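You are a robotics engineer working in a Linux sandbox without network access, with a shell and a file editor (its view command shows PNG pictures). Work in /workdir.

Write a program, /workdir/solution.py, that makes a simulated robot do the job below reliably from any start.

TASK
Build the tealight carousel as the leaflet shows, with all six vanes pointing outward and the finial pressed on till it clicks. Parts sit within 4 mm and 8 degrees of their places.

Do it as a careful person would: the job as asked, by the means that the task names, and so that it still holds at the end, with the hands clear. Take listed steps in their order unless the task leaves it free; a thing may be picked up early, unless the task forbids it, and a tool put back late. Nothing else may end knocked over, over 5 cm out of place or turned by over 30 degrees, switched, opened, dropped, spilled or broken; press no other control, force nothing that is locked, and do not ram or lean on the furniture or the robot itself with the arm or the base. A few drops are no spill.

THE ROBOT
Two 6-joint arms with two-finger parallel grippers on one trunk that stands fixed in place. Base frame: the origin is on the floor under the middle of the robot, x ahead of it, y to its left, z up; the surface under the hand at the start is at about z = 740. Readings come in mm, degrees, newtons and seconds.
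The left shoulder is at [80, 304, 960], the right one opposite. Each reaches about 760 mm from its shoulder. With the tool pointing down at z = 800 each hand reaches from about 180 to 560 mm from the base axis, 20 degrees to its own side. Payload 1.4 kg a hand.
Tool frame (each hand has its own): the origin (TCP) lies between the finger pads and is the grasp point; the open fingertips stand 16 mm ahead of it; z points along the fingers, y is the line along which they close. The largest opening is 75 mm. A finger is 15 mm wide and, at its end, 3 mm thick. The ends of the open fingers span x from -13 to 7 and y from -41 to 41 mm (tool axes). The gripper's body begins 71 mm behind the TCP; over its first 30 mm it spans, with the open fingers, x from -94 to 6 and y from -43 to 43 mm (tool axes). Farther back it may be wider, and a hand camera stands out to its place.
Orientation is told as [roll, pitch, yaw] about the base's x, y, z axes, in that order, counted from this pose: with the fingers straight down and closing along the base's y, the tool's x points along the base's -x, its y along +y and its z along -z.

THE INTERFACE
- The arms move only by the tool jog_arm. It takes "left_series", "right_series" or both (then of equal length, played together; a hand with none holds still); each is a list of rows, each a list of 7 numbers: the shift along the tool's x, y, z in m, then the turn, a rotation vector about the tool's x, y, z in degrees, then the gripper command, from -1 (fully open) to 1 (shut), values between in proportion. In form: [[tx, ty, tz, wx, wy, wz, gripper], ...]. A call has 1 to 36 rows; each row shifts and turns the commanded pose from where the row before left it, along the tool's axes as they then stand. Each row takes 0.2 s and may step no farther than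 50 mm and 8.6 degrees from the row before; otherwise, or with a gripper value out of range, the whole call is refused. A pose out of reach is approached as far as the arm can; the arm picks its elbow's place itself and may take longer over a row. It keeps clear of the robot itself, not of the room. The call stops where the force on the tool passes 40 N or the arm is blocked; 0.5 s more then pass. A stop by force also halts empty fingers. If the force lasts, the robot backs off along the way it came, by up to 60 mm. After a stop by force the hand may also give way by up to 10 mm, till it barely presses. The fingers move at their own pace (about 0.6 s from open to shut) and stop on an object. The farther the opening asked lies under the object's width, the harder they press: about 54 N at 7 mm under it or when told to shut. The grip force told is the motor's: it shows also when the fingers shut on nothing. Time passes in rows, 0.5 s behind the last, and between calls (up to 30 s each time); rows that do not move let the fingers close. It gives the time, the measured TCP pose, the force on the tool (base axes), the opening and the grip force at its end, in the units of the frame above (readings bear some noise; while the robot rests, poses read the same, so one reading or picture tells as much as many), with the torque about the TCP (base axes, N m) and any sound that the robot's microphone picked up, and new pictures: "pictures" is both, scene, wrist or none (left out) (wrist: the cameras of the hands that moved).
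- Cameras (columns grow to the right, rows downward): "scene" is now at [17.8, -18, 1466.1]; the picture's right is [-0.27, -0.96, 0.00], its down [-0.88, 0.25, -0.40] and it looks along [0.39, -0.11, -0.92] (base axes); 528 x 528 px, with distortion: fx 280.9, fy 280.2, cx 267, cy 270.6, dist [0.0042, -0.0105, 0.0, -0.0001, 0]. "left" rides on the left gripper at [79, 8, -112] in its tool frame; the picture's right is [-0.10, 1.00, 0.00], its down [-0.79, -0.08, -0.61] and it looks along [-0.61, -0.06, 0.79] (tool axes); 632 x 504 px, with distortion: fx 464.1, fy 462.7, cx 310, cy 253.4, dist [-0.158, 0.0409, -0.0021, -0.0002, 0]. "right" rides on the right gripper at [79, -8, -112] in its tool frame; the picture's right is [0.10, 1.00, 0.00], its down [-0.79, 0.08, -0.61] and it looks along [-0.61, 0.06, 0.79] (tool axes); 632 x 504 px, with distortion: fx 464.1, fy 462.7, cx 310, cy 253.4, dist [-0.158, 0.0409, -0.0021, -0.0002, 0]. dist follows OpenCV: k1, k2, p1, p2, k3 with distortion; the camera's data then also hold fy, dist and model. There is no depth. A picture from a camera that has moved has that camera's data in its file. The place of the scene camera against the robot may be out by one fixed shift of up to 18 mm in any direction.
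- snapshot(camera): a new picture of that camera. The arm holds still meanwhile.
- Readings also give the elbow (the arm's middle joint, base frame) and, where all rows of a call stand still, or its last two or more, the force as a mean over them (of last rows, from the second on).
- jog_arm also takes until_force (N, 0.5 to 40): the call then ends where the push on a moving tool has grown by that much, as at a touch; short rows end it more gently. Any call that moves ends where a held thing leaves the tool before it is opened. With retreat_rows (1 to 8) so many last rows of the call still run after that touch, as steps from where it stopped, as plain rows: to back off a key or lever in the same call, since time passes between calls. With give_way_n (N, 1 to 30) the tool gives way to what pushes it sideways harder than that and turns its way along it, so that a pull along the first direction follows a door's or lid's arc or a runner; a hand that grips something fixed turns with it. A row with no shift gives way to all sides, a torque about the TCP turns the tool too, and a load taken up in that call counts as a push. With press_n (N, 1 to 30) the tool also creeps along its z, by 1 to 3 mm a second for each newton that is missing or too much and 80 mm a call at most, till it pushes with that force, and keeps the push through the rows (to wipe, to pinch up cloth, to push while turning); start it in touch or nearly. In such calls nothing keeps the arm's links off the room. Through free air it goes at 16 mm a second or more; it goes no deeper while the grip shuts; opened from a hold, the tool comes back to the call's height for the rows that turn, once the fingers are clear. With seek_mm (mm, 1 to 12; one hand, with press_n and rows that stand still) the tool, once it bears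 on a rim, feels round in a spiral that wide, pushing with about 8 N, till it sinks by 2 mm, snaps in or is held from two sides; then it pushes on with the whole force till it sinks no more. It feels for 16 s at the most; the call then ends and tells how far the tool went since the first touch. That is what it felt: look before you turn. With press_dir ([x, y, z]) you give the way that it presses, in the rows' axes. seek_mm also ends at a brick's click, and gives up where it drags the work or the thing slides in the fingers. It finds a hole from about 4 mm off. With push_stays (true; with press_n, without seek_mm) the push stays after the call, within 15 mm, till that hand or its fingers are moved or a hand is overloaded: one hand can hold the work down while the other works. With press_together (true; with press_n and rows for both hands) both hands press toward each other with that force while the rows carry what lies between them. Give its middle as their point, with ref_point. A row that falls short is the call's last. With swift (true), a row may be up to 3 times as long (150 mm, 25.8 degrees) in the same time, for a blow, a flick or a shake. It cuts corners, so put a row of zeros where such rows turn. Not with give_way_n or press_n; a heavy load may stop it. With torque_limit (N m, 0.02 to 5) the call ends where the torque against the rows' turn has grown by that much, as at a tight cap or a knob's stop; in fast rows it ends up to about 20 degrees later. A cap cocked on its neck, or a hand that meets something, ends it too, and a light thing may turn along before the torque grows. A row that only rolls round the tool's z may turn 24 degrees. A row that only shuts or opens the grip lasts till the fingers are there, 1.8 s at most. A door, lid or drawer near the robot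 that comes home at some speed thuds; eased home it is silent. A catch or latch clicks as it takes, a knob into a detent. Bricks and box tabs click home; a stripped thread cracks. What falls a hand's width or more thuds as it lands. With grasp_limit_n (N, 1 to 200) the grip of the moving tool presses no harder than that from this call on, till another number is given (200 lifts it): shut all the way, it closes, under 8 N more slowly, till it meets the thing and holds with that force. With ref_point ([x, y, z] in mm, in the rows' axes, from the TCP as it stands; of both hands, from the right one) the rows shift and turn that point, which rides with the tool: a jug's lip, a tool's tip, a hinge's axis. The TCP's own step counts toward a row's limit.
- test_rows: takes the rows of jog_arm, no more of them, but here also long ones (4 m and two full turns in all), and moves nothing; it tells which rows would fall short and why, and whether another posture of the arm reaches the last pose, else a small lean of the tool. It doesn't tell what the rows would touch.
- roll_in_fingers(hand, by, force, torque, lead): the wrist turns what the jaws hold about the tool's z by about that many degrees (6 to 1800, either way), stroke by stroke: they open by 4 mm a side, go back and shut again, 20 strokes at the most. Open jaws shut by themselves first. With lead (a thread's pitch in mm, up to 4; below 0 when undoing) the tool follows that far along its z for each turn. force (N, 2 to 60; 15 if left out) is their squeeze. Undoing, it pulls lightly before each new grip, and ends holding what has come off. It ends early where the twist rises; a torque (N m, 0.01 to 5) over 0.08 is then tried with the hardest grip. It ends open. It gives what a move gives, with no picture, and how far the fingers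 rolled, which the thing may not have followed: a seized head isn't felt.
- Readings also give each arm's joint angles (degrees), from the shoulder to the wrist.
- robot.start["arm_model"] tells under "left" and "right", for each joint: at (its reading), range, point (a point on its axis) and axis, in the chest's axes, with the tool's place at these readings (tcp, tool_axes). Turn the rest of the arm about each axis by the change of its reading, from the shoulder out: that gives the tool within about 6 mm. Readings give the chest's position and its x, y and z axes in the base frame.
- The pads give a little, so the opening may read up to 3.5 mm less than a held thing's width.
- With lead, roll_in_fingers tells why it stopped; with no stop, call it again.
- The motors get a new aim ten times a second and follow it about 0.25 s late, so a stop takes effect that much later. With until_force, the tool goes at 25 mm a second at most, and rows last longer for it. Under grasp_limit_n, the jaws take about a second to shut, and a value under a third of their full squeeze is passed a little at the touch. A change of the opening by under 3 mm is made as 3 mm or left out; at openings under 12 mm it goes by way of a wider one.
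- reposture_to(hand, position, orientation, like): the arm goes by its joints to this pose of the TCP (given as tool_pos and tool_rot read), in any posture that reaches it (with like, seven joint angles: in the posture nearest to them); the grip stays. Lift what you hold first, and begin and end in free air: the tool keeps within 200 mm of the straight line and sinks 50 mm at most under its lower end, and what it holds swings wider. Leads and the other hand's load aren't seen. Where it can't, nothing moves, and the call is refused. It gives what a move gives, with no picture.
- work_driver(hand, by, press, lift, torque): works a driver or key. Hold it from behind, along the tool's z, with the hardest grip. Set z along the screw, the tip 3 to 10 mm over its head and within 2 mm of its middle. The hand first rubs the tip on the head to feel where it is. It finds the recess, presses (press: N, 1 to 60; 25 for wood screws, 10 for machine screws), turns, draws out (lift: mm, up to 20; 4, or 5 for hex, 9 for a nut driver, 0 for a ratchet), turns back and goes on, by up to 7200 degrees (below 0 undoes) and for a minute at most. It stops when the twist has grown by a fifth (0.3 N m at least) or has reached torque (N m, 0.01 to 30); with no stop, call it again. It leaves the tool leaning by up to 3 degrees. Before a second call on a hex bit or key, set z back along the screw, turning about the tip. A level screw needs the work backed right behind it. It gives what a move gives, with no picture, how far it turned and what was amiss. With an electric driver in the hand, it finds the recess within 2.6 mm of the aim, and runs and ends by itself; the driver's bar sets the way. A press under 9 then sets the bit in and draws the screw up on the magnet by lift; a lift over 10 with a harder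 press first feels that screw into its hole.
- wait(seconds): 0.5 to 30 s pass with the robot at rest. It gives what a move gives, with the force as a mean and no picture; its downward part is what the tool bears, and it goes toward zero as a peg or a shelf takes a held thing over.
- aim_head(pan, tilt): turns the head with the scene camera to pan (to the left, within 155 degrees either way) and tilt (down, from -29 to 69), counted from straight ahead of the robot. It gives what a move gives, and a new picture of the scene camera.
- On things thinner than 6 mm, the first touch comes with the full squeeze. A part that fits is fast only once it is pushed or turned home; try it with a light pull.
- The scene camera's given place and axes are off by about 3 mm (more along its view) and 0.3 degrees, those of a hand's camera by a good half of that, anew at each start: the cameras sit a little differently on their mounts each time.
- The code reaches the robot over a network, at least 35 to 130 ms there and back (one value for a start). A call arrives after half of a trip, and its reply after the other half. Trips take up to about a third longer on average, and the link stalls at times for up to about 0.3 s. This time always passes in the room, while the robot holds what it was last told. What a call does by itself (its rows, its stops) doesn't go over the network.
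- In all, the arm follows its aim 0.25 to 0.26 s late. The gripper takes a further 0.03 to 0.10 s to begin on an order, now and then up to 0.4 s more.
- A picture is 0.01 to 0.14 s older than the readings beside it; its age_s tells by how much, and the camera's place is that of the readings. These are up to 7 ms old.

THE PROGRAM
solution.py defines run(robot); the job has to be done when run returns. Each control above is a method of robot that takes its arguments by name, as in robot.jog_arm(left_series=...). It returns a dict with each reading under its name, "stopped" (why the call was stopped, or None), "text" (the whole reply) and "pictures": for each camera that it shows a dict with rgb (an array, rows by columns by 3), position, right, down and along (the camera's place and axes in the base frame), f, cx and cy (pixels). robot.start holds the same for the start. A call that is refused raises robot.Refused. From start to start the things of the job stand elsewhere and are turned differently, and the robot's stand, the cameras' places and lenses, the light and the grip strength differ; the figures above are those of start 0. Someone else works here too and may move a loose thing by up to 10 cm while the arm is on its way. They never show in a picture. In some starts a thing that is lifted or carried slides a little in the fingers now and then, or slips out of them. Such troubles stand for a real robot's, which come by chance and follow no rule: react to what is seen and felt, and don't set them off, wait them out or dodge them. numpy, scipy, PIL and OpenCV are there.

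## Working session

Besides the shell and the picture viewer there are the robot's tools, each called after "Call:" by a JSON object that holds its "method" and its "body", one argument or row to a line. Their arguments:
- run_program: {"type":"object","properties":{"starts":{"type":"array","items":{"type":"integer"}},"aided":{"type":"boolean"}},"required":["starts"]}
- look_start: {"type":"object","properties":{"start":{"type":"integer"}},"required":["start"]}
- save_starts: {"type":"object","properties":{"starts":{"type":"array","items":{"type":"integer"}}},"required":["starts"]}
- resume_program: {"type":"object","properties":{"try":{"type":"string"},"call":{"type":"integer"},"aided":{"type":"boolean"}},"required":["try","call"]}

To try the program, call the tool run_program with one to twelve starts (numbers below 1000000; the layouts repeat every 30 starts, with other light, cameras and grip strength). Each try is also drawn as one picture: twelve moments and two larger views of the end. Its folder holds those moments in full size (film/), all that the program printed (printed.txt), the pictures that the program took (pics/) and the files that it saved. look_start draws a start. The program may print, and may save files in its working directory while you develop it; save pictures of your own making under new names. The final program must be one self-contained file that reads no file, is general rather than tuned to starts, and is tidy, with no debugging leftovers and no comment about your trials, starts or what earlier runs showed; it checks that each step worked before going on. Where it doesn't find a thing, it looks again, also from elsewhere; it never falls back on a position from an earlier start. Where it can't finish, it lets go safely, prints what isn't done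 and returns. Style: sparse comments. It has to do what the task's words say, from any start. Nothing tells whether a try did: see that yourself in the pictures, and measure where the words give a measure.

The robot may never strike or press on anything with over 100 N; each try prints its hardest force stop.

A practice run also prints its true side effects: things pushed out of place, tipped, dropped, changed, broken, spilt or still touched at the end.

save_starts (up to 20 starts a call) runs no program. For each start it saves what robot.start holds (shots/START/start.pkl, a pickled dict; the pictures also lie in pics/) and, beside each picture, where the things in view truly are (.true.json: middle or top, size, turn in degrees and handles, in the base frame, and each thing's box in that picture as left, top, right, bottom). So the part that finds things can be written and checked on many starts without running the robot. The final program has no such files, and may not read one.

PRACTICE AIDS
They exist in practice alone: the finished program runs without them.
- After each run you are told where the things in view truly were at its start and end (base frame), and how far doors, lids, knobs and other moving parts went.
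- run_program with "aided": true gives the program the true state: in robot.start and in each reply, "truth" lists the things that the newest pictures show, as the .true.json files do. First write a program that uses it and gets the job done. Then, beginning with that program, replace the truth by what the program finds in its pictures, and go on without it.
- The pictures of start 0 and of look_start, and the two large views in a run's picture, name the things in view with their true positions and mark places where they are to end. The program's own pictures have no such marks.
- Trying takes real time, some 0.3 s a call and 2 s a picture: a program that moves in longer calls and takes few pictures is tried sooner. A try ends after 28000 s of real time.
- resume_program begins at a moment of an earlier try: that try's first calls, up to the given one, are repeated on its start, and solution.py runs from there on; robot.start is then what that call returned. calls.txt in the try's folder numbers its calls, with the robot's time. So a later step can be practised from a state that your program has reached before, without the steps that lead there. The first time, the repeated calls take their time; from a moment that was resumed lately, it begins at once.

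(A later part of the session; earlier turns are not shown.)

```bash
cd /workdir; cat src/vision.py
```

```text
# Cues: how the colour changes towards the inside of an outline.
PLAIN, LIGHTER, DARKER, REDDER = (0, 0, 0), (1, 1, 1), (-1, -1, -1), (1, -1, 0)
# Paints: log red/green, log blue/green and log green against the mat, as mean and width.
MAT, WHITE, RED, WALNUT, BEECH, BRASS, FIR = range(7)
PAINTS = [((0, 0, -0.05), (0.04, 0.045, 0.4)), ((0.13, 0.07, 0.52), (0.06, 0.12, 0.22)),
          ((0.92, -0.05, -0.75), (0.17, 0.12, 0.45)), ((0.42, -0.11, -0.65), (0.08, 0.07, 0.4)),
          ((0.37, -0.26, 0.02), (0.07, 0.09, 0.27)), ((0.48, -0.8, -0.5), (0.14, 0.25, 0.6)),
          ((-0.19, -0.28, -0.4), (0.07, 0.07, 0.3))]


class Shape:
    """Sharp edges, turned flanks and convex solids of a part, in its own frame."""

    def __init__(self, step=1.5):
        self.step = step
        self.marks = np.zeros((0, 9))
        self.flanks = np.zeros((0, 8))
        self.balls = np.zeros((0, 4))
        self.solids, self.corners, self.paints = [], [], []

    def mark(self, pts, tangents, cue):
        rows = np.c_[pts, np.broadcast_to(tangents, pts.shape), np.broadcast_to(cue, pts.shape)]
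        self.marks = np.vstack([self.marks, rows])

    def line(self, a, b, cue=PLAIN):
        a, b = np.asarray(a, float), np.asarray(b, float)
        n = max(1, int(np.linalg.norm(b - a) / self.step) - 1)
        self.mark(a + np.outer(np.arange(1, n + 1) / (n + 1), b - a), unit(b - a), cue)

    def outline(self, pts, cue=PLAIN):
        for a, b in zip(pts, np.roll(pts, -1, axis=0)):
            self.line(a, b, cue)

    def circle(self, r, z, at=(0, 0), cue=PLAIN):
        n = max(16, int(2 * math.pi * r / self.step))
        a = np.arange(n) * 2 * math.pi / n
        self.mark(np.c_[at[0] + r * np.cos(a), at[1] + r * np.sin(a), np.full(n, z)], np.c_[-np.sin(a), np.cos(a), 0 * a], cue)

    def solid(self, pts, paint=None):
        pts = np.asarray(pts, float)
        self.solids.append(np.unique(np.round(ConvexHull(pts).equations, 4), axis=0))
        self.corners.append(pts)
        self.paints.append(paint)
        self.balls = np.vstack([self.balls, np.r_[pts.mean(0), np.linalg.norm(pts - pts.mean(0), axis=1).max()]])

    def prism(self, low, high, paint=None, edges="low high side"):
        self.solid(np.vstack([low, high]), paint)
        if "low" in edges:
            self.outline(low)
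        if "high" in edges:
            self.outline(high)
        if "side" in edges:
            for a, b in zip(low, high):
                self.line(a, b)

    def box(self, xs, ys, zs, paint=None, edges="low high side", turn=0):
        self.prism(rectangle(xs, ys, zs[0], turn), rectangle(xs, ys, zs[1], turn), paint, edges)

    def turned(self, profile, paint=None, rims=(), at=(0, 0), cue=PLAIN, flanks=True):
        """A body of revolution from (radius, height) pairs; rims lists the corners that show as circles."""
        a = np.arange(14) * math.pi / 7
        for (r0, z0), (r1, z1) in zip(profile, profile[1:]):
            if z1 - z0 < 0.01:
                continue
            self.solid([(at[0] + r * math.cos(t), at[1] + r * math.sin(t), z) for r, z in ((r0, z0), (r1, z1)) for t in a], paint)
            if flanks:
                n = max(1, int((z1 - z0) / self.step))
                t = (np.arange(n) + 0.5) / n
                rows = np.c_[np.tile(at, (n, 1)), z0 + t * (z1 - z0), r0 + t * (r1 - r0), np.tile([(r1 - r0) / (z1 - z0), *cue], (n, 1))]
                self.flanks = np.vstack([self.flanks, rows])
        for k in rims:
            self.circle(*profile[k], at)

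    def edges(self, eye):
        """Rows of point, direction and cue for the edges as seen from the eye."""
        x, y, z, r, slope = self.flanks[:, :5].T
        dx, dy = eye[0] - x, eye[1] - y
        c = (r + slope * (eye[2] - z)) / np.maximum(np.hypot(dx, dy), 1e-6)
        rows = [self.marks]
        for sign in (-1, 1):
            a = np.arctan2(dy, dx) + sign * np.arccos(np.clip(c, -1, 1))
            tangents = sign * np.c_[slope * np.cos(a), slope * np.sin(a), np.ones(len(a))]
            rows.append(np.c_[x + r * np.cos(a), y + r * np.sin(a), z, tangents, self.flanks[:, 5:]][np.abs(c) < 0.97])
        return np.vstack(rows)

    def distances(self, pts):
        """Roughly how far the points lie outside each solid."""
        return np.array([(pts @ planes[:, :3].T + planes[:, 3]).max(1) for planes in self.solids])

    @cached_property
    def skin(self):
        """Points spread over the solids' surfaces."""
        pts, spacing = [], 4.0
        for corners in self.corners:
            for a, b, c in corners[ConvexHull(corners).simplices]:
                n = int(max(np.linalg.norm([b - a, c - b, a - c], axis=1)) / spacing) + 1
                u, v = np.nonzero(np.tri(n + 1)[::-1])
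                pts.append(a + np.outer(u / n, b - a) + np.outer(v / n, c - a))
        pts = np.vstack(pts)
        return pts[np.unique(np.round(pts / spacing), axis=0, return_index=True)[1]]

    def hides(self, eye, pts, swell=-0.12):
        """Which of the points lie behind this shape's solids."""
        hidden = np.zeros(len(pts), bool)
        rays = pts - eye
        towards = self.balls[:, :3] - eye
        along = towards @ rays.T / np.linalg.norm(rays, axis=1)
        close = (towards ** 2).sum(1)[:, None] - along ** 2 < (self.balls[:, 3:] + max(swell, 0)) ** 2
        for k in np.nonzero(close.any(1))[0]:
            planes, near = self.solids[k], np.nonzero(close[k])[0]
            gap = planes[:, :3] @ eye + planes[:, 3] - swell
            rate = rays[near] @ planes[:, :3].T
            t = -gap / np.where(np.abs(rate) < 1e-9, 1e-9, rate)
            enter = np.where(rate < 0, t, 0).max(1)
            leave = np.where(rate >= 0, t, 1).min(1)
            hidden[near[np.maximum(enter, 0) < np.minimum(leave, 1)]] = True
        return hidden


def rectangle(xs, ys, z, turn=0):
    return np.array([(xs[0], ys[0], z), (xs[1], ys[0], z), (xs[1], ys[1], z), (xs[0], ys[1], z)], float) @ rz(turn).T


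class Picture:
    """A camera picture with its lens, its colour gradients and its paints."""

    def __init__(self, data):
        self.rgb = np.asarray(data["rgb"])
        self.height, self.width = self.rgb.shape[:2]
        self.focal = np.array([data["f"], data.get("fy", data["f"])], float)
        self.centre = np.array([data["cx"], data["cy"]], float)
        self.dist = np.zeros(5) if data.get("dist") is None else np.asarray(data["dist"], float)
        u, _, vt = np.linalg.svd(np.array([data["right"], data["down"], data["along"]], float).T)
        self.read = pose(u @ vt, data["position"])
        self.soft = cv2.GaussianBlur(self.rgb.astype(np.float32), (0, 0), 0.7)
        self.gradients = self.paints = None

    def project(self, pts):
        """Pixels of points in the camera frame, and which of them fall in the picture."""
        depth = np.maximum(pts[..., 2], 1.0)
        x, y = pts[..., 0] / depth, pts[..., 1] / depth
        r2 = x * x + y * y
        k1, k2, p1, p2, k3 = self.dist
        k = 1 + r2 * (k1 + r2 * (k2 + r2 * k3))
        uv = np.stack([x * k + 2 * p1 * x * y + p2 * (r2 + 2 * x * x), y * k + 2 * p2 * x * y + p1 * (r2 + 2 * y * y)], -1)
        uv = uv * self.focal + self.centre
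        inside = (uv[..., 0] > 3) & (uv[..., 0] < self.width - 4) & (uv[..., 1] > 3) & (uv[..., 1] < self.height - 4)
        return uv, inside & (pts[..., 2] > 20) & (r2 < 2.2)

    def rays(self, uv):
        K = np.array([[self.focal[0], 0, self.centre[0]], [0, self.focal[1], self.centre[1]], [0, 0, 1]])
        xy = cv2.undistortPointsIter(np.asarray(uv, float).reshape(-1, 1, 2), K, self.dist, None, None, (3, 20, 1e-6))
        return np.c_[xy.reshape(-1, 2), np.ones(len(xy))]

    def paint_shares(self):
        """How likely each pixel shows each paint, judged against the mat's colour."""
        if self.paints is None:
            red, green, blue = np.log(self.soft + 8).transpose(2, 0, 1)
            tones = np.dstack([red - green, blue - green, green])
            greenish = (np.abs(green - (red + blue) / 2 - 0.135) < 0.06) & (np.abs(red - blue - 0.09) < 0.26)
            tones -= np.median(tones[greenish], axis=0) if greenish.mean() > 0.02 else [-0.1, -0.14, np.median(green)]
            likely = np.array([np.exp(-0.5 * (((tones - mean) / width) ** 2).sum(-1)) for mean, width in np.float32(PAINTS)])
            self.paints = likely / (likely.sum(0) + 0.003)
        return self.paints

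    def silhouette(self, T, shape, paint=None):
        """The pixels that a shape, or its solids of one paint, cover; T takes it into the camera frame."""
        mask = np.zeros((self.height, self.width), np.uint8)
        for corners, own in zip(shape.corners, shape.paints):
            pts = apply(T, corners)
            if paint in (None, own) and pts[:, 2].min() > 5:
                pts[:, :2] = np.clip(pts[:, :2], -1.1 * pts[:, 2:], 1.1 * pts[:, 2:])
                cv2.fillConvexPoly(mask, cv2.convexHull(np.int32(self.project(pts)[0].round())), 1)
        return mask

    def edge_strength(self, uv, normals, cues):
        """How much more the colour changes across than along the given edges, from 0 to 1."""
        if self.gradients is None:
            tone = cv2.GaussianBlur(np.log(self.soft + 25), (0, 0), 0.7)
            self.gradients = cv2.Sobel(tone, -1, 1, 0, scale=1 / 8), cv2.Sobel(tone, -1, 0, 1, scale=1 / 8)
        uv = uv.astype(np.float32)
        gx, gy = (cv2.remap(g, uv[..., 0], uv[..., 1], cv2.INTER_LINEAR) for g in self.gradients)
        nx, ny = (normals[:, k, None].astype(np.float32) for k in (0, 1))
        across, along = gx * nx + gy * ny, gx * ny - gy * nx
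        net = np.maximum(np.sqrt((across ** 2).sum(-1)) - 1.5 * np.sqrt((along ** 2).sum(-1)) - 0.004, 0)
        return net / (net + 0.03) * ((across * cues.astype(np.float32)).sum(-1) >= 0)

    def find_edges(self, uv, normals, cues, reach):
        """Offset along the normal to the likeliest edge at each point, and its weight."""
        half = int(math.ceil(reach)) + 2
        steps = np.arange(-half, half + 0.1, 0.5)
        tangents = normals[:, ::-1] * [1, -1]
        profile = 0
        for side in (-1.5, 0, 1.5):
            grid = ((uv + side * tangents)[:, None] + steps[None, :, None] * normals[:, None]).astype(np.float32)
            profile = profile + cv2.remap(self.soft, grid[..., 0], grid[..., 1], cv2.INTER_CUBIC, borderMode=cv2.BORDER_REPLICATE) / 3
        change = profile[:, 2:] - profile[:, :-2]
        slope = np.linalg.norm(change, axis=2)
        ratio = (change / (profile[:, 1:-1] + 25))[:, 1:-1]
        contrast = np.linalg.norm(ratio, axis=2) * ((ratio * cues[:, None]).sum(2) >= 0)
        a, b, c = slope[:, :-2], slope[:, 1:-1], slope[:, 2:]
        offset = steps[2:-2] + 0.25 * (a - c) / np.minimum(a - 2 * b + c, -1e-6) * ((b > a) & (b >= c))
        weight = np.clip((contrast - 0.012) / (contrast + 0.03), 0, 1) * ((b > a) & (b >= c) & (b > 2.2) & (np.abs(offset) <= reach))
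        best = np.argmax(weight * np.exp(-(offset / (0.9 * reach)) ** 2), axis=1)
        rows = np.arange(len(uv))
        return offset[rows, best], weight[rows, best]


class Fit:
    """Poses of hands and parts, adjusted together until their edges match the pictures."""

    def __init__(self):
        self.poses, self.free, self.shapes, self.blockers = {}, [], {}, []
        self.views, self.ties, self.muted = [], [], []
        self.scores, self.evidence, self.grounds = {}, {}, {}

    def add(self, name, T, shape=None, spread=None, parent=None, rest=None):
        """A body; with spread (mm x3, degrees x3, its own axes) it may move that far from its rest against its parent."""
        self.poses[name] = T.copy()
        if shape is not None:
            self.shapes[name] = shape
        if spread is not None:
            if rest is None:
                rest = T if parent is None else inv(self.poses[parent]) @ T
            self.free.append(name)
            self.tie(name, parent, rest, spread)

    def tie(self, name, parent, rest, spread):
        self.ties.append((name, parent, inv(rest), 1 / np.r_[spread[:3], np.radians(spread[3:])]))

    def block(self, name, shape, swell=1.0):
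        self.blockers.append((name, shape, swell))

    def view(self, picture, carrier, mount):
        self.views.append((picture, carrier, mount))

    def camera(self, view):
        return self.poses[view[1]] @ view[2]

    def samples(self, view, name, spacing=3.0):
        """The visible edge points of a body, thinned out to an even spacing in the picture."""
        eye, T = self.camera(view)[:3, 3], self.poses[name]
        marks = self.shapes[name].edges(apply(inv(T), eye))
        uv, normals, ok = self.imaged(view, name, marks)
        keep = np.nonzero(ok)[0]
        for other, shape, swell in [(n, s, -0.12 if n == name else 0.3) for n, s in self.shapes.items()] + self.blockers:
            if len(keep) and (other != name or swell < 0):
                back = inv(self.poses[other])
                keep = keep[~shape.hides(apply(back, eye), apply(back @ T, marks[keep, :3]), swell)]
        cells = np.floor(uv[keep] / spacing) @ [2, 4000] + (np.abs(normals[keep, 0]) > 0.7)
        return marks[keep[np.unique(cells, return_index=True)[1]]]

    def imaged(self, view, name, marks):
        T = inv(self.camera(view)) @ self.poses[name]
        uv, ok = view[0].project(apply(T, marks[:, :3]))
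        along = view[0].project(apply(T, marks[:, :3] + 0.1 * marks[:, 3:6]))[0] - uv
        size = np.linalg.norm(along, axis=1)
        return uv, along[:, ::-1] * [1, -1] / np.maximum(size, 1e-9)[:, None], ok & (size > 0.02)

    def indexed(self):
        return {name: 6 * k for k, name in enumerate(self.free)}

    def prior(self):
        index = self.indexed()
        H, g = np.zeros((6 * len(index),) * 2), np.zeros(6 * len(index))
        for tie in self.ties:
            miss, J = self.tie_rows(tie, index)
            H += J.T @ J
            g += J.T @ miss
        return H, g

    def step(self, delta):
        for name, k in self.indexed().items():
            self.poses[name] = nudged(self.poses[name], delta[k:k + 6])

    def search(self, names=None, views=None):
        """Coarse match: patches of edges vote over their shifts, and the poses that suit them best are taken."""
        index = self.indexed()
        H, g = self.prior()
        views = self.views if views is None else views
        names = self.shapes if names is None else names
        H += sum(known for (k, name), known in self.evidence.items() if name not in names or self.views[k] not in views)
        cover = np.linalg.inv(H)
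        patches = []
        for view in views:
            for name in names:
                marks = self.samples(view, name, 4.0)
                if len(marks) < 8:
                    continue
                marks = marks[::1 + len(marks) // 320]
                uv, normals, _ = self.imaged(view, name, marks)
                size = np.clip(np.ptp(uv, axis=0).max() / 3.5, 30, 80)
                cells = np.floor((uv - uv.min(0)) / size) @ [1, 100]
                for cell in np.unique(cells):
                    own = cells == cell
                    middle = np.tile(marks[own].mean(0), (2, 1))
                    J = self.edge_rows(view, name, middle, np.zeros((2, 2)), np.eye(2), index)[1]
                    reach = int(np.clip(2.8 * np.sqrt(np.diag(J @ cover @ J.T).max()), 4, 48))
                    span = np.arange(-reach, reach + 1.0)
                    shifts = np.stack(np.meshgrid(span, span), -1).reshape(-1, 1, 2)
                    votes = view[0].edge_strength(uv[own] + shifts, normals[own], marks[own, 6:]).sum(1)
                    patches.append((J, reach, votes.reshape(len(span), -1).astype(np.float32)))
        if not patches:
            return self
        root = np.linalg.cholesky(cover)
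        axes = root @ np.linalg.svd(np.vstack([p[0] for p in patches]) @ root, full_matrices=False)[2].T[:, :18]
        random = np.random.default_rng(0)
        best = np.zeros((1, axes.shape[1]))
        gain = np.sqrt(np.mean([np.sum((J @ axes) ** 2, axis=0) for J, _, _ in patches], axis=0))
        for blur in (None, 4, 3, 2, 2, 1, 1, 0, 0):
            jitter = 1.0 if blur is None else np.minimum((blur + 0.8) / np.maximum(gain, 1e-6), 0.5)
            count = 6000 if blur is None else 1800
            tries = np.vstack([best, best[random.integers(len(best), size=count)] + jitter * random.normal(size=(count, len(gain)))])
            score = -0.25 * (tries ** 2).sum(1)
            for J, reach, votes in patches:
                if blur != 0:
                    width = 4 if blur is None else blur
                    votes = cv2.GaussianBlur(cv2.dilate(votes, np.ones((width + 1 | 1,) * 2, np.uint8)), (0, 0), 0.5 * width)
                at = (tries @ (J @ axes).T + reach).astype(np.float32)
                score += cv2.remap(votes, at[None, :, 0], at[None, :, 1], cv2.INTER_LINEAR)[0]
            best = tries[np.argsort(-score)[:200 if blur is None or blur > 2 else 60]]
        self.step(axes @ best[0])
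        return self

    def solve(self, reaches=(3, 2.5, 2, 1.5), names=None):
        """Fine match of the named bodies' edges, each within so many pixels; bodies that don't match lose their say."""
        index = self.indexed()
        for turn, reach in enumerate(reaches):
            if turn % 2 == 0:
                sets = [(k, name, self.samples(view, name)) for k, view in enumerate(self.views)
                        for name in self.shapes if (names is None or name in names) and (view, name) not in self.muted]
                sets = [s for s in sets if len(s[2]) > 3]
            found = []
            for k, name, marks in sets:
                uv, normals, _ = self.imaged(self.views[k], name, marks)
                offset, weight = self.views[k][0].find_edges(uv, normals, marks[:, 6:], reach)
                share = np.mean((np.abs(offset) < 1.2) & (weight > 0.25))
                found.append((uv + offset[:, None] * normals, normals, weight, np.clip(5 * share - 1.5, 0, 1) if reach <= 2 else 1))
            for _ in range(2):
                H, g = self.prior()
                self.scores, self.evidence, self.grounds = {}, {}, {}
                for (k, name, marks), (goal, normals, weight, say) in zip(sets, found):
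                    miss, J, slope = self.edge_rows(self.views[k], name, marks, goal, normals, index)
                    w = say * weight / (1 + (miss / (0.4 * reach)) ** 2) ** 2 / max(1.0, 0.4 * reach) ** 2
                    self.evidence[k, name] = J.T @ (J * w[:, None])
                    H += self.evidence[k, name]
                    g += J.T @ (miss * w)
                    hit = (np.abs(miss) < 0.8) & (weight > 0.25)
                    self.scores[k, name] = int(hit.sum()), len(miss)
                    self.grounds[k, name] = np.array([slope[hit].T @ slope[hit], slope.T @ slope])
                self.step(np.linalg.solve(H, g))
        return self

    def edge_rows(self, view, name, marks, goal, normals, index):
        picture, carrier, mount = view
        T = inv(self.camera(view)) @ self.poses[name]
        seen = apply(T, marks[:, :3])
        uv = picture.project(seen)[0]
        grad = np.stack([((picture.project(seen + 0.01 * e)[0] - uv) * normals).sum(1) * 100 for e in np.eye(3)], 1)
        J = np.zeros((len(marks), 6 * len(index)))
        if name in index:
            own = grad @ T[:3, :3]
            J[:, index[name]:index[name] + 6] += np.c_[own, np.cross(marks[:, :3], own)]
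        if carrier in index:
            own = grad @ mount[:3, :3].T
            J[:, index[carrier]:index[carrier] + 6] -= np.c_[own, np.cross(apply(mount, seen), own)]
        return ((goal - uv) * normals).sum(1), J, grad @ T[:3, :3] / np.linalg.norm(grad, axis=1, keepdims=True)

    def tie_rows(self, tie, index):
        name, parent, back, weight = tie
        relative = self.poses[name] if parent is None else inv(self.poses[parent]) @ self.poses[name]
        error = back @ relative
        J = np.zeros((6, 6 * len(index)))
        own = np.eye(6)
        own[:3, :3] = error[:3, :3]
        if name in index:
            J[:, index[name]:index[name] + 6] = own
        if parent in index:
            J[:, index[parent]:index[parent] + 6] = -own @ adjoint(inv(relative))
        return -twist(error) * weight, J * weight[:, None]

    def match(self, name, view=None):
        """The share of a body's visible edge points that were found, and their number."""
        hits, count = np.sum([(0, 0)] + [s for (k, n), s in self.scores.items() if n == name and view in (None, k)], axis=0)
        return hits / max(count, 1), count

    def firmness(self, name):
        """The share of found edge points among those that pin a body down, in its worst direction."""
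        hits, every = np.sum([np.array([np.eye(3)] * 2)] + [g for (k, n), g in self.grounds.items() if n == name], axis=0)
        return np.linalg.eigvals(np.linalg.solve(every, hits)).real.min()


def adjoint(T):
    R, (x, y, z) = T[:3, :3], T[:3, 3]
    return np.block([[R, np.array([[0, -z, y], [z, 0, -x], [-y, x, 0]]) @ R], [np.zeros((3, 3)), R]])
```

```bash
cd /workdir; cat src/arm.py src/paths.py
```

```text
# How far the command has to lead each joint, rising and falling, before the joint follows.
LEAD_UP = np.array([0.42, 1.15, 0.62, 0.9, 0.7, 0.85])
LEAD_DOWN = np.array([0.42, 1.6, 1.1, 0.9, 0.7, 0.85])
# Millimetres that a degree of each joint is worth at the hand.
LEVER = np.array([7.0, 7.0, 6.0, 4.5, 4.0, 3.0])
STIFFNESS = np.array([80, 80, 80, 10, 10, 10])  # N m per radian
WIDE_OPEN = 75.0


class Trouble(Exception):
    pass


def lead(way):
    return (LEAD_UP - LEAD_DOWN) / 2 + way * (LEAD_UP + LEAD_DOWN) / 2


class Arm:
    """One arm: its readings, the command that it trails, and how far off its camera has found the readings."""

    def __init__(self, robot, side):
        self.robot, self.side = robot, side
        self.chain = Chain(robot.start, side)
        self.aim = self.chain.ik(self.chain.home)
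        self.grip = -1.0
        self.held = self.partner = None
        self.snapped = False
        self.error, self.seen_at = np.eye(4), None
        self.take(robot.start)
        self.calibrate(Picture(robot.start["pictures"][side]))

    def take(self, reply):
        self.reply = reply
        self.read = read_pose(reply, self.side)
        self.q = self.chain.ik(self.read)
        self.opening = float(reply[self.side + "_opening"])
        self.force = np.array(reply[self.side + "_wrist_force"], float)

    def calibrate(self, picture):
        """Places the camera on the hand by the outline of the fingers."""
        self.mount = inv(self.read) @ picture.read
        fit = Fit()
        fit.add("hand", np.eye(4), hand_shape(self.opening, self.side))
        fit.shapes["hand"].balls = np.zeros((0, 4))
        fit.add("camera", self.mount, spread=(1.6, 1.6, 1.6, 0.17, 0.17, 0.17))
        fit.view(picture, "camera", np.eye(4))
        self.calibrated = fit.search().solve().match("hand")[0] > 0.65
        if self.calibrated:
            self.mount = fit.poses["camera"]

    @property
    def pose(self):
        return self.read @ self.error

    def doubt(self):
        moved = 100 if self.seen_at is None else np.abs(self.q - self.seen_at).max()
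        return [min(0.6 + 0.15 * moved, 5)] * 3 + [min(0.2 + 0.05 * moved, 3 if self.seen_at is None else 1.6)] * 3

    def joints_for(self, T):
        return self.chain.ik(T @ inv(self.error))

    def load(self):
        """Points of the held part in the tool frame."""
        return None if self.held is None else apply(self.held.local, self.held.kind.sparse)

    def balls(self, q, opening=None, load=None):
        """Centres and radii of balls that fill forearm, hand and load, for each posture."""
        T, joints = self.chain.frames(q)
        T = T @ self.error
        own = hand_balls(self.opening if opening is None else opening)
        if load is not None:
            own = np.vstack([own, np.c_[load, np.ones(len(load))]])
        along = np.linspace(0, 1, 6)[:, None]
        links = np.concatenate([joints[:, 1:2] + along * (joints[:, 2:3] - joints[:, 1:2]), joints[:, 3:]], 1)
        centres = own[:, :3] @ T[:, :3, :3].transpose(0, 2, 1) + T[:, None, :3, 3]
        return np.concatenate([links, centres], 1), np.r_[np.full(7, 46.0), own[:, 3]]

    def send(self, aims, **options):
        """Commands a series of postures, one to a row."""
        rows = []
        for aim in np.clip(aims, self.chain.low + 0.5, self.chain.high - 0.5):
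            step = twist(inv(self.chain.fk(self.aim)) @ self.chain.fk(aim))
            count = int(max(np.linalg.norm(step[:3]) / 44, np.linalg.norm(step[3:]) / 0.135)) + 1
            stations = self.chain.fk(np.linspace(self.aim, aim, count + 1))
            steps = [twist(inv(a) @ b) for a, b in zip(stations, stations[1:])]
            rows += [[*map(float, s[:3] / 1000), *map(float, np.degrees(s[3:])), self.grip] for s in steps]
            self.aim = np.array(aim)
        for first in range(0, len(rows), 36):
            reply = self.robot.jog_arm(**{self.side + "_series": rows[first:first + 36]}, **options)
            for arm in (self, self.partner):
                arm.take(reply)
            self.snapped |= "heard" in reply["text"] and ("snap" in reply["text"] or "click" in reply["text"])
            if reply["stopped"] or "out of reach" in reply["text"]:
                self.aim = self.q + lead(0)
                raise Trouble(f"the {self.side} arm was stopped: {reply['stopped'] or 'out of reach'}")
            if self.held and not self.holds(self.held):
                raise Trouble(f"the {self.held.kind.name} has left the fingers")

    def holds(self, part):
        return self.opening > GRIPS[part.kind].width - 5.5

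    def leading(self, path, pace):
        """Aims along a path of postures at so many mm a row, each joint led by its friction."""
        aims = []
        for a, b in zip(path, path[1:]):
            length = np.linalg.norm((b - a) * LEVER)
            way = np.clip((b - a) / 0.3, -1, 1)
            if not aims:
                aims.append(a + lead(0.7 * way))
            count = int(length / pace + (1 if length < 2 * pace else 2))
            share = np.arange(1, count + 1) / count
            share = share if count < 4 else share - 0.12 * np.sin(2 * np.pi * share)
            aims += [a + s * (b - a) + lead(way) for s in share]
        return aims

    def rest_at(self, aims, goal):
        """Plays the aims, then takes the lead off so that the joints don't creep on."""
        self.send(aims + [aims[-1], goal + lead(0)])

    def follow(self, path, pace=30.0, free=True):
        path = np.vstack([self.q, path])
        self.rest_at(self.leading(path, pace), path[-1])
        if free:
            self.resync(0.7 * (np.abs(path[-1] - path[-2]) > 1.5))

    def resync(self, trust):
        """Corrects the tracked command by where the joints have come to rest in free air."""
        ahead = self.aim - self.q
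        ahead += trust * (lead(0) - ahead)
        self.aim = self.q + np.clip(ahead, -LEAD_DOWN - 0.15, LEAD_UP + 0.15)

    def line(self, T, pace=12.0, free=True):
        """Moves the hand straight to a pose."""
        start = self.pose
        step = np.r_[T[:3, 3] - start[:3, 3], rotvec(start[:3, :3].T @ T[:3, :3])]
        count = int(np.linalg.norm(step[:3]) / 25) + 1
        poses = [pose(start[:3, :3] @ rot(s * step[3:]), start[:3, 3] + s * step[:3]) for s in np.arange(1, count + 1) / count]
        self.follow(self.joints_for(np.array(poses)), pace, free)

    def approach(self, T, back, point=(0, 0, 0)):
        """Backs off and ramps slowly to a pose; all joints slide, so each stops a repeatable way behind its aim."""
        goal, top = self.joints_for(np.array([T, back]))
        idle = np.abs(goal - top) < 0.4
        ways = np.where(idle, 1 - 2 * (np.arange(64)[:, None] >> np.arange(6) & 1), np.sign(goal - top))
        starts = goal - ways * np.maximum(np.abs(goal - top), 1.0)
        strays = (self.chain.fk(starts) @ self.error @ np.r_[point, 1])[:, :3] - apply(back, point)
        best = np.argmin(np.linalg.norm(strays, axis=1) - strays[:, 2])
        start, way, top = starts[best], ways[best], np.where(idle, goal, top)
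        aims = self.leading([self.q, top], 10) + [start + lead(-way)] * 2
        aims += [q + lead(way) for q in (*np.linspace(start, top, 3), *np.linspace(top, goal, 9)[1:])]
        self.rest_at(aims, goal)

    def reach(self, T, back, tolerance, point=(0, 0, 0), tries=4):
        """Brings a point of the hand to its place in free air, approaching afresh until it is near enough."""
        for attempt in range(tries):
            self.approach(T, back, point)
            self.resync(0.6 if attempt else 0.9)
            miss = apply(T, point) - apply(self.pose, point)
            self.note('reach', miss)
            if np.linalg.norm(miss) < tolerance:
                return

    def press(self, point, forces):
        """Pushes straight down with a point of the hand, harder and harder until something snaps home."""
        start, self.snapped = self.q.copy(), False
        for force in forces:
            heights = (self.chain.fk(self.q + np.r_[np.zeros((1, 6)), 0.01 * np.eye(6)]) @ np.r_[point, 1])[:, 2]
            levers = (heights[1:] - heights[0]) / math.radians(0.01) / 1000
            aim = start + lead(0) - np.degrees(force * levers / STIFFNESS)
            self.send([*np.linspace(self.aim, aim, 4)[1:], aim, aim])
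            self.note('press', force, self.force, self.q - start)
            if self.snapped:
                break
        self.send(np.linspace(self.aim, start + lead(0), 5)[1:])
        return self.snapped

    def note(self, *args):
        pass

    def fingers(self, opening, **options):
        self.grip = float(np.clip(1 - 2 * opening / WIDE_OPEN, -1, 1))
        self.send([self.aim] * 2, **options)

    def picture(self):
        reply = self.robot.snapshot(camera=self.side)
        return Picture(reply["pictures"][self.side])
TRAVEL_GAP = 24.0
ARM_GAP = 32.0  # kept between the two arms on top of any other gap


class Room:
    """The free space of one arm among the parts, the bench and the other arm."""

    def __init__(self, bench, arm, ignore=(), alone=False, ahead=()):
        """Ahead are postures that the other arm is about to take."""
        self.arm, self.bench = arm, bench
        skins = [apply(T, shape.skin) for T, shape in bench.solids(but=(arm.held, *ignore))]
        self.tree = cKDTree(np.vstack(skins + [np.zeros(3)]), leafsize=32, balanced_tree=False)
        centres, radii = arm.partner.balls(np.array([arm.partner.q, *ahead]))
        self.others = None if alone else (centres.reshape(-1, 3), np.tile(radii, len(centres)))

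    def clearance(self, q, opening=None, load=None):
        """The least gap around the arm, for each posture."""
        centres, radii = self.arm.balls(q, opening, load)
        gaps = np.minimum(self.bench.headroom(centres), self.tree.query(centres, distance_upper_bound=80)[0])
        shoulder = self.arm.chain.frames(q)[1][:, :1]
        gaps = np.minimum(gaps, np.linalg.norm(centres - shoulder, axis=2) - 62)
        gaps = (gaps - radii).min(1)
        return gaps if self.others is None else np.minimum(gaps, self.apart(centres, radii))

    def apart(self, centres, radii):
        gaps = (cdist(centres.reshape(-1, 3), self.others[0]) - self.others[1]).min(1)
        return (gaps.reshape(len(centres), -1) - radii).min(1) - ARM_GAP

    def route(self, goal):
        """A path of postures to the goal that keeps clear of everything, or None."""
        arm, load = self.arm, self.arm.load()
        ends = np.array([arm.q, goal])
        spare = self.clearance(ends, load=load)
        if spare[1] < 0:
            return None

        def free(q):
            away = cdist(q * LEVER, ends * LEVER)
            return self.clearance(q, load=load) >= np.minimum((spare - 2 + 0.15 * away).min(1), TRAVEL_GAP)

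        def between(a, b):
            q = np.linspace(a, b, int(np.linalg.norm((b - a) * LEVER) / 14) + 3)
            return free(q[1::4]).all() and free(q).all()

        if between(*ends):
            return [goal]
        random = np.random.default_rng(0)
        for spread in (1, 2, 3):
            nodes = arm.chain.fk(ends[0] + np.clip(random.uniform(-0.4, 1.4, (500, 1)), 0, 1) * (ends[1] - ends[0]))
            nodes[:, :3, 3] += (random.normal(0, 35, (500, 3)) + [0, 0, 50]) * spread * random.uniform(0.2, 1.3, (500, 1))
            nodes[:, :3, :3] = Rotation.from_rotvec(random.normal(0, 0.08 * spread, (500, 3))).as_matrix() @ nodes[:, :3, :3]
            nodes = arm.chain.ik(nodes)
            nodes = nodes[arm.chain.margin(nodes) > 3]
            nodes = np.vstack([ends, nodes[free(nodes)][:70]])
            costs = cdist(nodes * LEVER, nodes * LEVER) + 60
            costs[0, 1] = costs[1, 0] = 0
            known = set()
            for _ in range(250):
                before = dijkstra(costs, indices=1, return_predecessors=True)[1]
                if before[0] < 0:
                    break
                path = [0]
                while path[-1] != 1:
                    path.append(before[path[-1]])
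                for a, b in zip(path, path[1:]):
                    if (a, b) not in known and not between(nodes[a], nodes[b]):
                        costs[a, b] = costs[b, a] = 0
                        break
                    known.add((a, b))
                else:
                    return nodes[path[1:]]
        return None

    def viewpoint(self, points, beside=None, distances=(220, 270, 340, 420)):
        """A posture from which the camera sees the points, if need be from another side than the eye beside."""
        arm, focus = self.arm, points.mean(0)
        poses, costs = [], []
        for bearing in range(-180, 180, 10):
            for dip in (12, 20, 28, 36, 46, 58):
                sight = rz(bearing) @ ry(dip) @ [1, 0, 0]
                apart = 1 if beside is None else np.linalg.norm(np.cross(sight, unit(focus - beside)))
                for distance in distances:
                    for above in (4, 14):
                        hand = pointing(bearing, 52 - dip + above)
                        hand[:3, 3] = focus - distance * sight - apply(hand, arm.mount[:3, 3])
                        poses.append(hand)
                        costs.append(distance / 10 + 70 * (1 - apart) + abs(dip - 28) / 4)
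        q = arm.joints_for(np.array(poses))
        costs = np.array(costs) - 0.4 * np.minimum(arm.chain.margin(q), 15) + 0.05 * np.abs(q[:, 5])
        order = [k for k in np.argsort(costs) if arm.chain.margin(q[k]) > 4][:160]
        best, least = None, np.inf
        for k in np.array(order, int)[self.clearance(q[order]) > TRAVEL_GAP + 6] if order else []:
            if costs[k] < least:
                cost = costs[k] + 60 * np.mean(self.bench.hidden(apply(poses[k], arm.mount[:3, 3]), points, arm))
                if cost < least:
                    best, least = q[k], cost
        return best
```

```bash
cd /workdir; cat src/bench.py
```

```text
class Part:
    """A part on the bench, in a hand or in its seat: its pose is kept against whatever carries it."""

    def __init__(self, kind, T):
        self.kind, self.shape = kind, kind.shape
        self.holder = kind.holder
        self.attach(None, T, (1.5, 1.5, 0.4, kind.sway, kind.sway, 1.5))

    def attach(self, parent, local, play, seat=None):
        self.parent, self.local, self.play = parent, local, play
        self.rest = local if seat is None else seat

    @property
    def pose(self):
        return self.local if self.parent is None else self.parent.pose @ self.local

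    @property
    def seated(self):
        return isinstance(self.parent, Part)

    @property
    def held(self):
        return isinstance(self.parent, Arm)

    @property
    def loose(self):
        return self.parent is None and self.kind is not BASE

    @property
    def leeway(self):
        """How far the part may have got from its place unnoticed, in mm and degrees."""
        if self.held:
            return 4, 0.8, 4, 2, 8, 5
        return (1, 1, 3, 1.5, 1.5, 20) if self.seated else (7, 7, 0.6, 1.5, 1.5, 10)

    def moved(self, local):
        """Takes a measured pose; the pose that is expected next follows it only where the part is free to move."""
        self.local = local
        if self.held:
            self.rest = local
        elif not self.seated or self.kind in (TURNTABLE, HUB):
            place = self.rest[:3, 3] if self.seated else (local[0, 3], local[1, 3], self.rest[2, 3])
            self.rest = pose(rz(heading(local @ inv(self.rest))) @ self.rest[:3, :3], place)


class Bench:
    """What is known of the parts and the hands, kept up to date from the hand cameras."""

    def __init__(self, arms):
        self.arms = arms
        self.parts, self.fixtures, self.sightings = [], [], []
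        self.height, self.lost_at = 745.0, None
        self.frame, self.extent = np.eye(4), np.array([(0, -900, 0), (900, 900, 0)])

    def all(self, kind):
        return [part for part in self.parts if part.kind is kind]

    def missing(self):
        return [kind for kind in KINDS if len(self.all(kind)) < kind.count]

    def lose(self, part):
        self.lost_at = part.pose[:3, 3]
        self.parts.remove(part)
        if part.held:
            part.parent.held = None

    def solids(self, but=()):
        bodies = [(part.pose, shape) for part in self.parts for shape in (part.shape, part.holder) if shape and part not in but]
        return bodies + self.fixtures

    def hidden(self, eye, points, arm):
        """Which points are out of sight from one arm's camera at this place."""
        other = arm.partner
        bodies = self.solids() + [(other.pose, hand_shape(other.opening, other.side))]
        return np.any([shape.hides(apply(inv(T), eye), apply(inv(T), points)) for T, shape in bodies], axis=0)

    def headroom(self, points):
        """The gap to the bench and the robot's trunk; beside the parts counts as cluttered, behind them as walled."""
        x, y, _ = np.moveaxis(apply(inv(self.frame), points), -1, 0)
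        low, high = self.extent
        aside = np.maximum(low[1] - y, y - high[1])
        above = points[..., 2] - self.height
        trunk = np.hypot(np.maximum(points[..., 0] - 152, 0), np.maximum(points[..., 2] - 835, 0)) - 6
        return np.min([above, np.maximum(70 - aside, above - 120), high[0] + 65 - x, trunk], axis=0)

    def measure_area(self):
        self.frame = spin(wrap(heading(self.all(BASE)[0].pose), 180))
        points = np.vstack([apply(inv(self.frame) @ part.pose, part.kind.sparse) for part in self.parts])
        self.extent = points.min(0), points.max(0)

    def regauge(self, arm):
        """Notes where a hand has found itself, then shifts and turns the map to suit all such readings."""
        self.sightings.append((arm.read, arm.pose))
        read, seen = np.array(self.sightings).transpose(1, 0, 2, 3)
        a, b = ((T[:, :3, 3] - T[:, :3, 3].mean(0)) @ [1, 1j, 0] for T in (read, seen))
        turns = np.radians([heading(r @ inv(s)) for r, s in self.sightings])
        R = rz(np.angle(np.sum(a * b.conj() + 130 ** 2 * np.exp(1j * turns)), deg=True))
        G = pose(R, read[:, :3, 3].mean(0) - R @ seen[:, :3, 3].mean(0))
        self.sightings = [(r, G @ s) for r, s in self.sightings]
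        self.height += G[2, 3]
        for part in self.parts:
            part.local, part.rest = G @ part.local, G @ part.rest
        for other in self.arms:
            if other.seen_at is not None:
                other.error = inv(other.read) @ G @ other.pose

    def model(self, pictures, unsure, astray=()):
        fit = Fit()
        for arm in self.arms:
            fit.add(arm, arm.pose, spread=(7, 7, 7, 2.5, 2.5, 2.5) if arm in astray else arm.doubt() if arm in pictures else None)
            fit.block(arm, hand_shape(arm.opening, arm.side), 1.0 if arm in pictures else 6.0)
        for arm, picture in pictures.items():
            fit.view(picture, arm, arm.mount)
        for part in sorted(self.parts, key=self.depth):
            spread, rest = (unsure[part], part.local) if part in unsure else (part.play, part.rest)
            fit.add(part, part.pose, part.shape, spread, part.parent, rest)
            if part.held:
                fit.ties.pop()
                fit.tie(part.parent, part, inv(rest), spread)
            if part.holder:
                fit.block(part, part.holder, 0.3)
        for number, (T, shape) in enumerate(self.fixtures):
            fit.add(number, T)
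            fit.block(number, shape)
        return fit

    def depth(self, part):
        return 1 + self.depth(part.parent) if part.seated else 0

    def look(self, arms, unsure=None, focus=(), pictures=None):
        """Locates hands and parts in fresh pictures; unsure maps parts to how far off they may be."""
        unsure = unsure or {}
        pictures = pictures or {arm: arm.picture() for arm in arms}
        fits = [self.locate(pictures, unsure)]
        amiss = [part for part in self.parts if (part.held or part in focus or part in unsure) and self.missed(fits[0], part, 0.72)]
        astray = [arm for arm in pictures if self.sighting(fits[0], arm)[0] < 0.65 and self.sighting(fits[0], arm)[1] > 30]
        if amiss or astray:
            fits.append(self.locate(pictures, {**unsure, **{part: part.leeway for part in amiss}}, astray))
            if len(pictures) > 1:
                fits.append(self.locate(pictures, unsure, astray, late=[arm for arm in pictures if arm.held]))
        merits = [sum(hits - 0.3 * count for hits, count in fit.scores.values()) for fit in fits]
        merits[0] += 5 + 0.02 * abs(merits[0])
        fit = fits[np.argmax(merits)]
        self.absorb(fit)
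        return fit

    def locate(self, pictures, unsure, astray=(), late=()):
        """Fits the hands to the standing parts, then the unsure parts; the late hands are placed by their load first."""
        fit = self.model(pictures, unsure, astray)
        steady = [part for part in self.parts if part not in unsure and not part.held]
        doubted = [view for view in fit.views if view[1].doubt()[3] > 0.25 or view[1] in astray]
        fit.muted = [(view, part) for view in fit.views if view[1] in late for part in steady]
        for view in doubted:
            if view[1] not in late:
                fit.search(steady, [view])
        known = list(steady)
        for part in sorted((part for part in self.parts if part not in steady), key=self.depth):
            fit.solve((3, 2.5), known).search([part])
            known.append(part)
        if fit.muted:
            fit.solve()
            fit.muted = []
            fit.search(steady, [view for view in fit.views if view[1] in late])
        return fit.solve()

    def absorb(self, fit):
        sighted = [arm for arm in self.arms if self.sighted(fit, arm)]
        for arm in self.arms:
            if arm in sighted or (arm.partner in sighted and arm.held and self.found(fit, arm.held)):
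                arm.error, arm.seen_at = inv(arm.read) @ fit.poses[arm], arm.q
        for part in self.parts:
            if self.found(fit, part) and (sighted or part.held):
                part.moved(fit.poses[part] if part.parent is None else inv(fit.poses[part.parent]) @ fit.poses[part])

    @staticmethod
    def sighting(fit, arm):
        """The share of the standing parts' edges that an arm's camera has found, and their number."""
        scores = [score for (k, part), score in fit.scores.items() if fit.views[k][1] is arm and not part.held]
        hits, count = np.sum([(0, 0)] + scores, axis=0)
        return hits / max(count, 1), count

    def sighted(self, fit, arm):
        share, count = self.sighting(fit, arm)
        return share > 0.55 and share * count > 35

    @staticmethod
    def found(fit, part):
        share, count = fit.match(part)
        return share > 0.55 and count > 12 and fit.firmness(part) > 0.22

    @staticmethod
    def missed(fit, part, least=0.4):
        share, count = fit.match(part)
        return count > 20 and (share < least or fit.firmness(part) < 0.4 * least)

    def discover(self, arm, picture, kinds=KINDS):
        """Adds the missing parts that a picture shows."""
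        for kind in kinds:
            if kind not in self.missing() or MISTAKEN_FOR.get(kind) in self.missing() or (kind is not BASE and not self.parts):
                continue
            for T in self.propose(arm, picture, kind):
                if kind in self.missing() and self.vacant(kind, T):
                    self.confirm(arm, picture, Part(kind, T))

    def refind(self, fit):
        """Looks in the same pictures for the loose parts that a fit has missed."""
        for picture, arm, _ in fit.views:
            for part in [part for part in self.parts if part.loose and self.missed(fit, part, 0.3) and self.sighted(fit, arm)]:
                self.parts.remove(part)
                self.discover(arm, picture, [part.kind])
                if part.kind in self.missing():
                    self.parts.append(part)

    def vacant(self, kind, T):
        pts = apply(T, kind.skin[::1 + len(kind.skin) // 150])
        return all(np.mean(part.shape.distances(apply(inv(part.pose), pts)).min(0) < 3) < 0.15 for part in self.parts)

    def open_pixels(self, arm, picture, but=None):
        """Where the picture shows neither a hand nor a known part."""
        back = inv(arm.pose @ arm.mount)
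        bodies = [(other.pose, hand_shape(other.opening, other.side)) for other in self.arms] + self.fixtures
        bodies += [(part.pose, shape) for part in self.parts for shape in (part.shape, part.holder) if shape and part is not but]
        covered = np.max([picture.silhouette(back @ T, shape) for T, shape in bodies], axis=0)
        covered[int(0.83 * picture.height):] = 1
        return cv2.dilate(covered, np.ones((5, 5), np.uint8)) == 0

    def propose(self, arm, picture, kind):
        """Poses on the bench at which a part's paints would explain the picture, best first."""
        camera, shares, clear = arm.pose @ arm.mount, picture.paint_shares(), self.open_pixels(arm, picture)
        random = np.random.default_rng(0)
        standing = shift(z=self.height) @ kind.standing
        probes = {paint: [apply(standing, pts) for pts in pair] for paint, pair in kind.probes.items()}

        def score(places):
            turn = np.exp(1j * places[:, 2:])
            total, seen = 0, 0
            for paint, pair in probes.items():
                for pts, sign in zip(pair, (1, -1)):
                    flat = (pts[:, 0] + 1j * pts[:, 1]) * turn + places[:, :1] + 1j * places[:, 1:2]
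                    uv, ok = picture.project(apply(inv(camera), np.stack([flat.real, flat.imag, pts[:, 2] + 0 * flat.real], -1)))
                    u, v = np.int32(uv.round() * ok[..., None]).transpose(2, 0, 1)
                    ok &= clear[v, u]
                    total = total + sign * ((shares[paint][v, u] * ok).sum(1) + (sign < 0) * 2) / (ok.sum(1) + 3)
                    seen = seen + ok.mean(1)
            return total / len(probes) * np.clip(seen / len(probes) / 1.4, 0, 1)

        paint = kind.paint
        by_mat = cv2.blur(shares[MAT], (61, 61)) > 0.15
        v, u = np.nonzero((shares[paint] > 0.6) & clear & by_mat)
        if len(u) < 25:
            return []
        pick = random.integers(len(u), size=3000)
        rays = picture.rays(np.c_[u[pick], v[pick]]) @ camera[:3, :3].T
        anchors = probes[paint][0][random.integers(len(probes[paint][0]), size=len(pick))]
        hits = camera[:3, 3] + rays * ((anchors[:, 2] - camera[2, 3]) / np.minimum(rays[:, 2], -0.05))[:, None]
        turns = random.uniform(0, math.radians(kind.period), len(pick))
        flat = hits[:, 0] + 1j * hits[:, 1] - (anchors[:, 0] + 1j * anchors[:, 1]) * np.exp(1j * turns)
        places = np.c_[flat.real, flat.imag, turns]
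        size = np.linalg.norm(probes[paint][0][:, :2], axis=1).max()
        for step in (8, 5, 3, 2, 1, 0):
            scores = score(places)
            order, best = np.argsort(-scores), []
            while len(order) and len(best) < (kind.count + 4) * (4 if step > 4 else 1):
                best.append(order[0])
                apart = places[order] - places[order[0]]
                apart[:, 2] = 0.8 * size * wrap(apart[:, 2], math.radians(kind.period or 1))
                order = order[np.linalg.norm(apart, axis=1) > (12 if step > 4 else 25)]
            leaders, scores = places[best], scores[best]
            jitter = random.normal(size=(1200, 3)) * step * np.array([1, 1, (kind.period > 0) * 1.5 / size])
            places = np.vstack([leaders, leaders[random.integers(len(leaders), size=1200)] + jitter])
        return [pose(rz(math.degrees(turn)), (x, y, 0)) @ standing for (x, y, turn), s in zip(leaders, scores) if s > 0.3]

    def confirm(self, arm, picture, part):
        """Keeps a proposed part if its edges and paints are there."""
        first = part.kind is BASE and arm.seen_at is None
        self.parts.append(part)
        fit = self.model({arm: picture}, {part: (8, 8, 8 if first else 0.5, part.kind.sway, part.kind.sway, 7)})
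        fit.tie(part, arm, inv(arm.pose) @ part.pose, (9, 9, 9, 9, 9, 9))
        fit.solve((2.5, 2), self.parts[:-1]).search([part])
        fit.ties.pop()
        fit.solve((5, 4, 3, 2.5, 2, 1.5))
        share, count = fit.match(part)
        back = inv(fit.camera(fit.views[0])) @ fit.poses[part]
        paint = part.kind.paint
        pixels = (picture.silhouette(back, part.shape, paint) > 0)
        shown = pixels & self.open_pixels(arm, picture, part)
        painted = picture.paint_shares()[paint][shown].sum() / max(shown.sum(), 1)
        good = self.found(fit, part) and fit.firmness(part) > 0.4 and min(painted, shown.sum() / (pixels.sum() + 1)) > 0.55
        self.note(part, share, count, fit.firmness(part), painted, shown.sum() / max(pixels.sum(), 1), good)
        if not good:
            self.parts.pop()
            return
        if first:
            self.height = part.rest[2, 3] = fit.poses[part][2, 3]
        self.absorb(fit)

    def note(self, *args):
        pass
```

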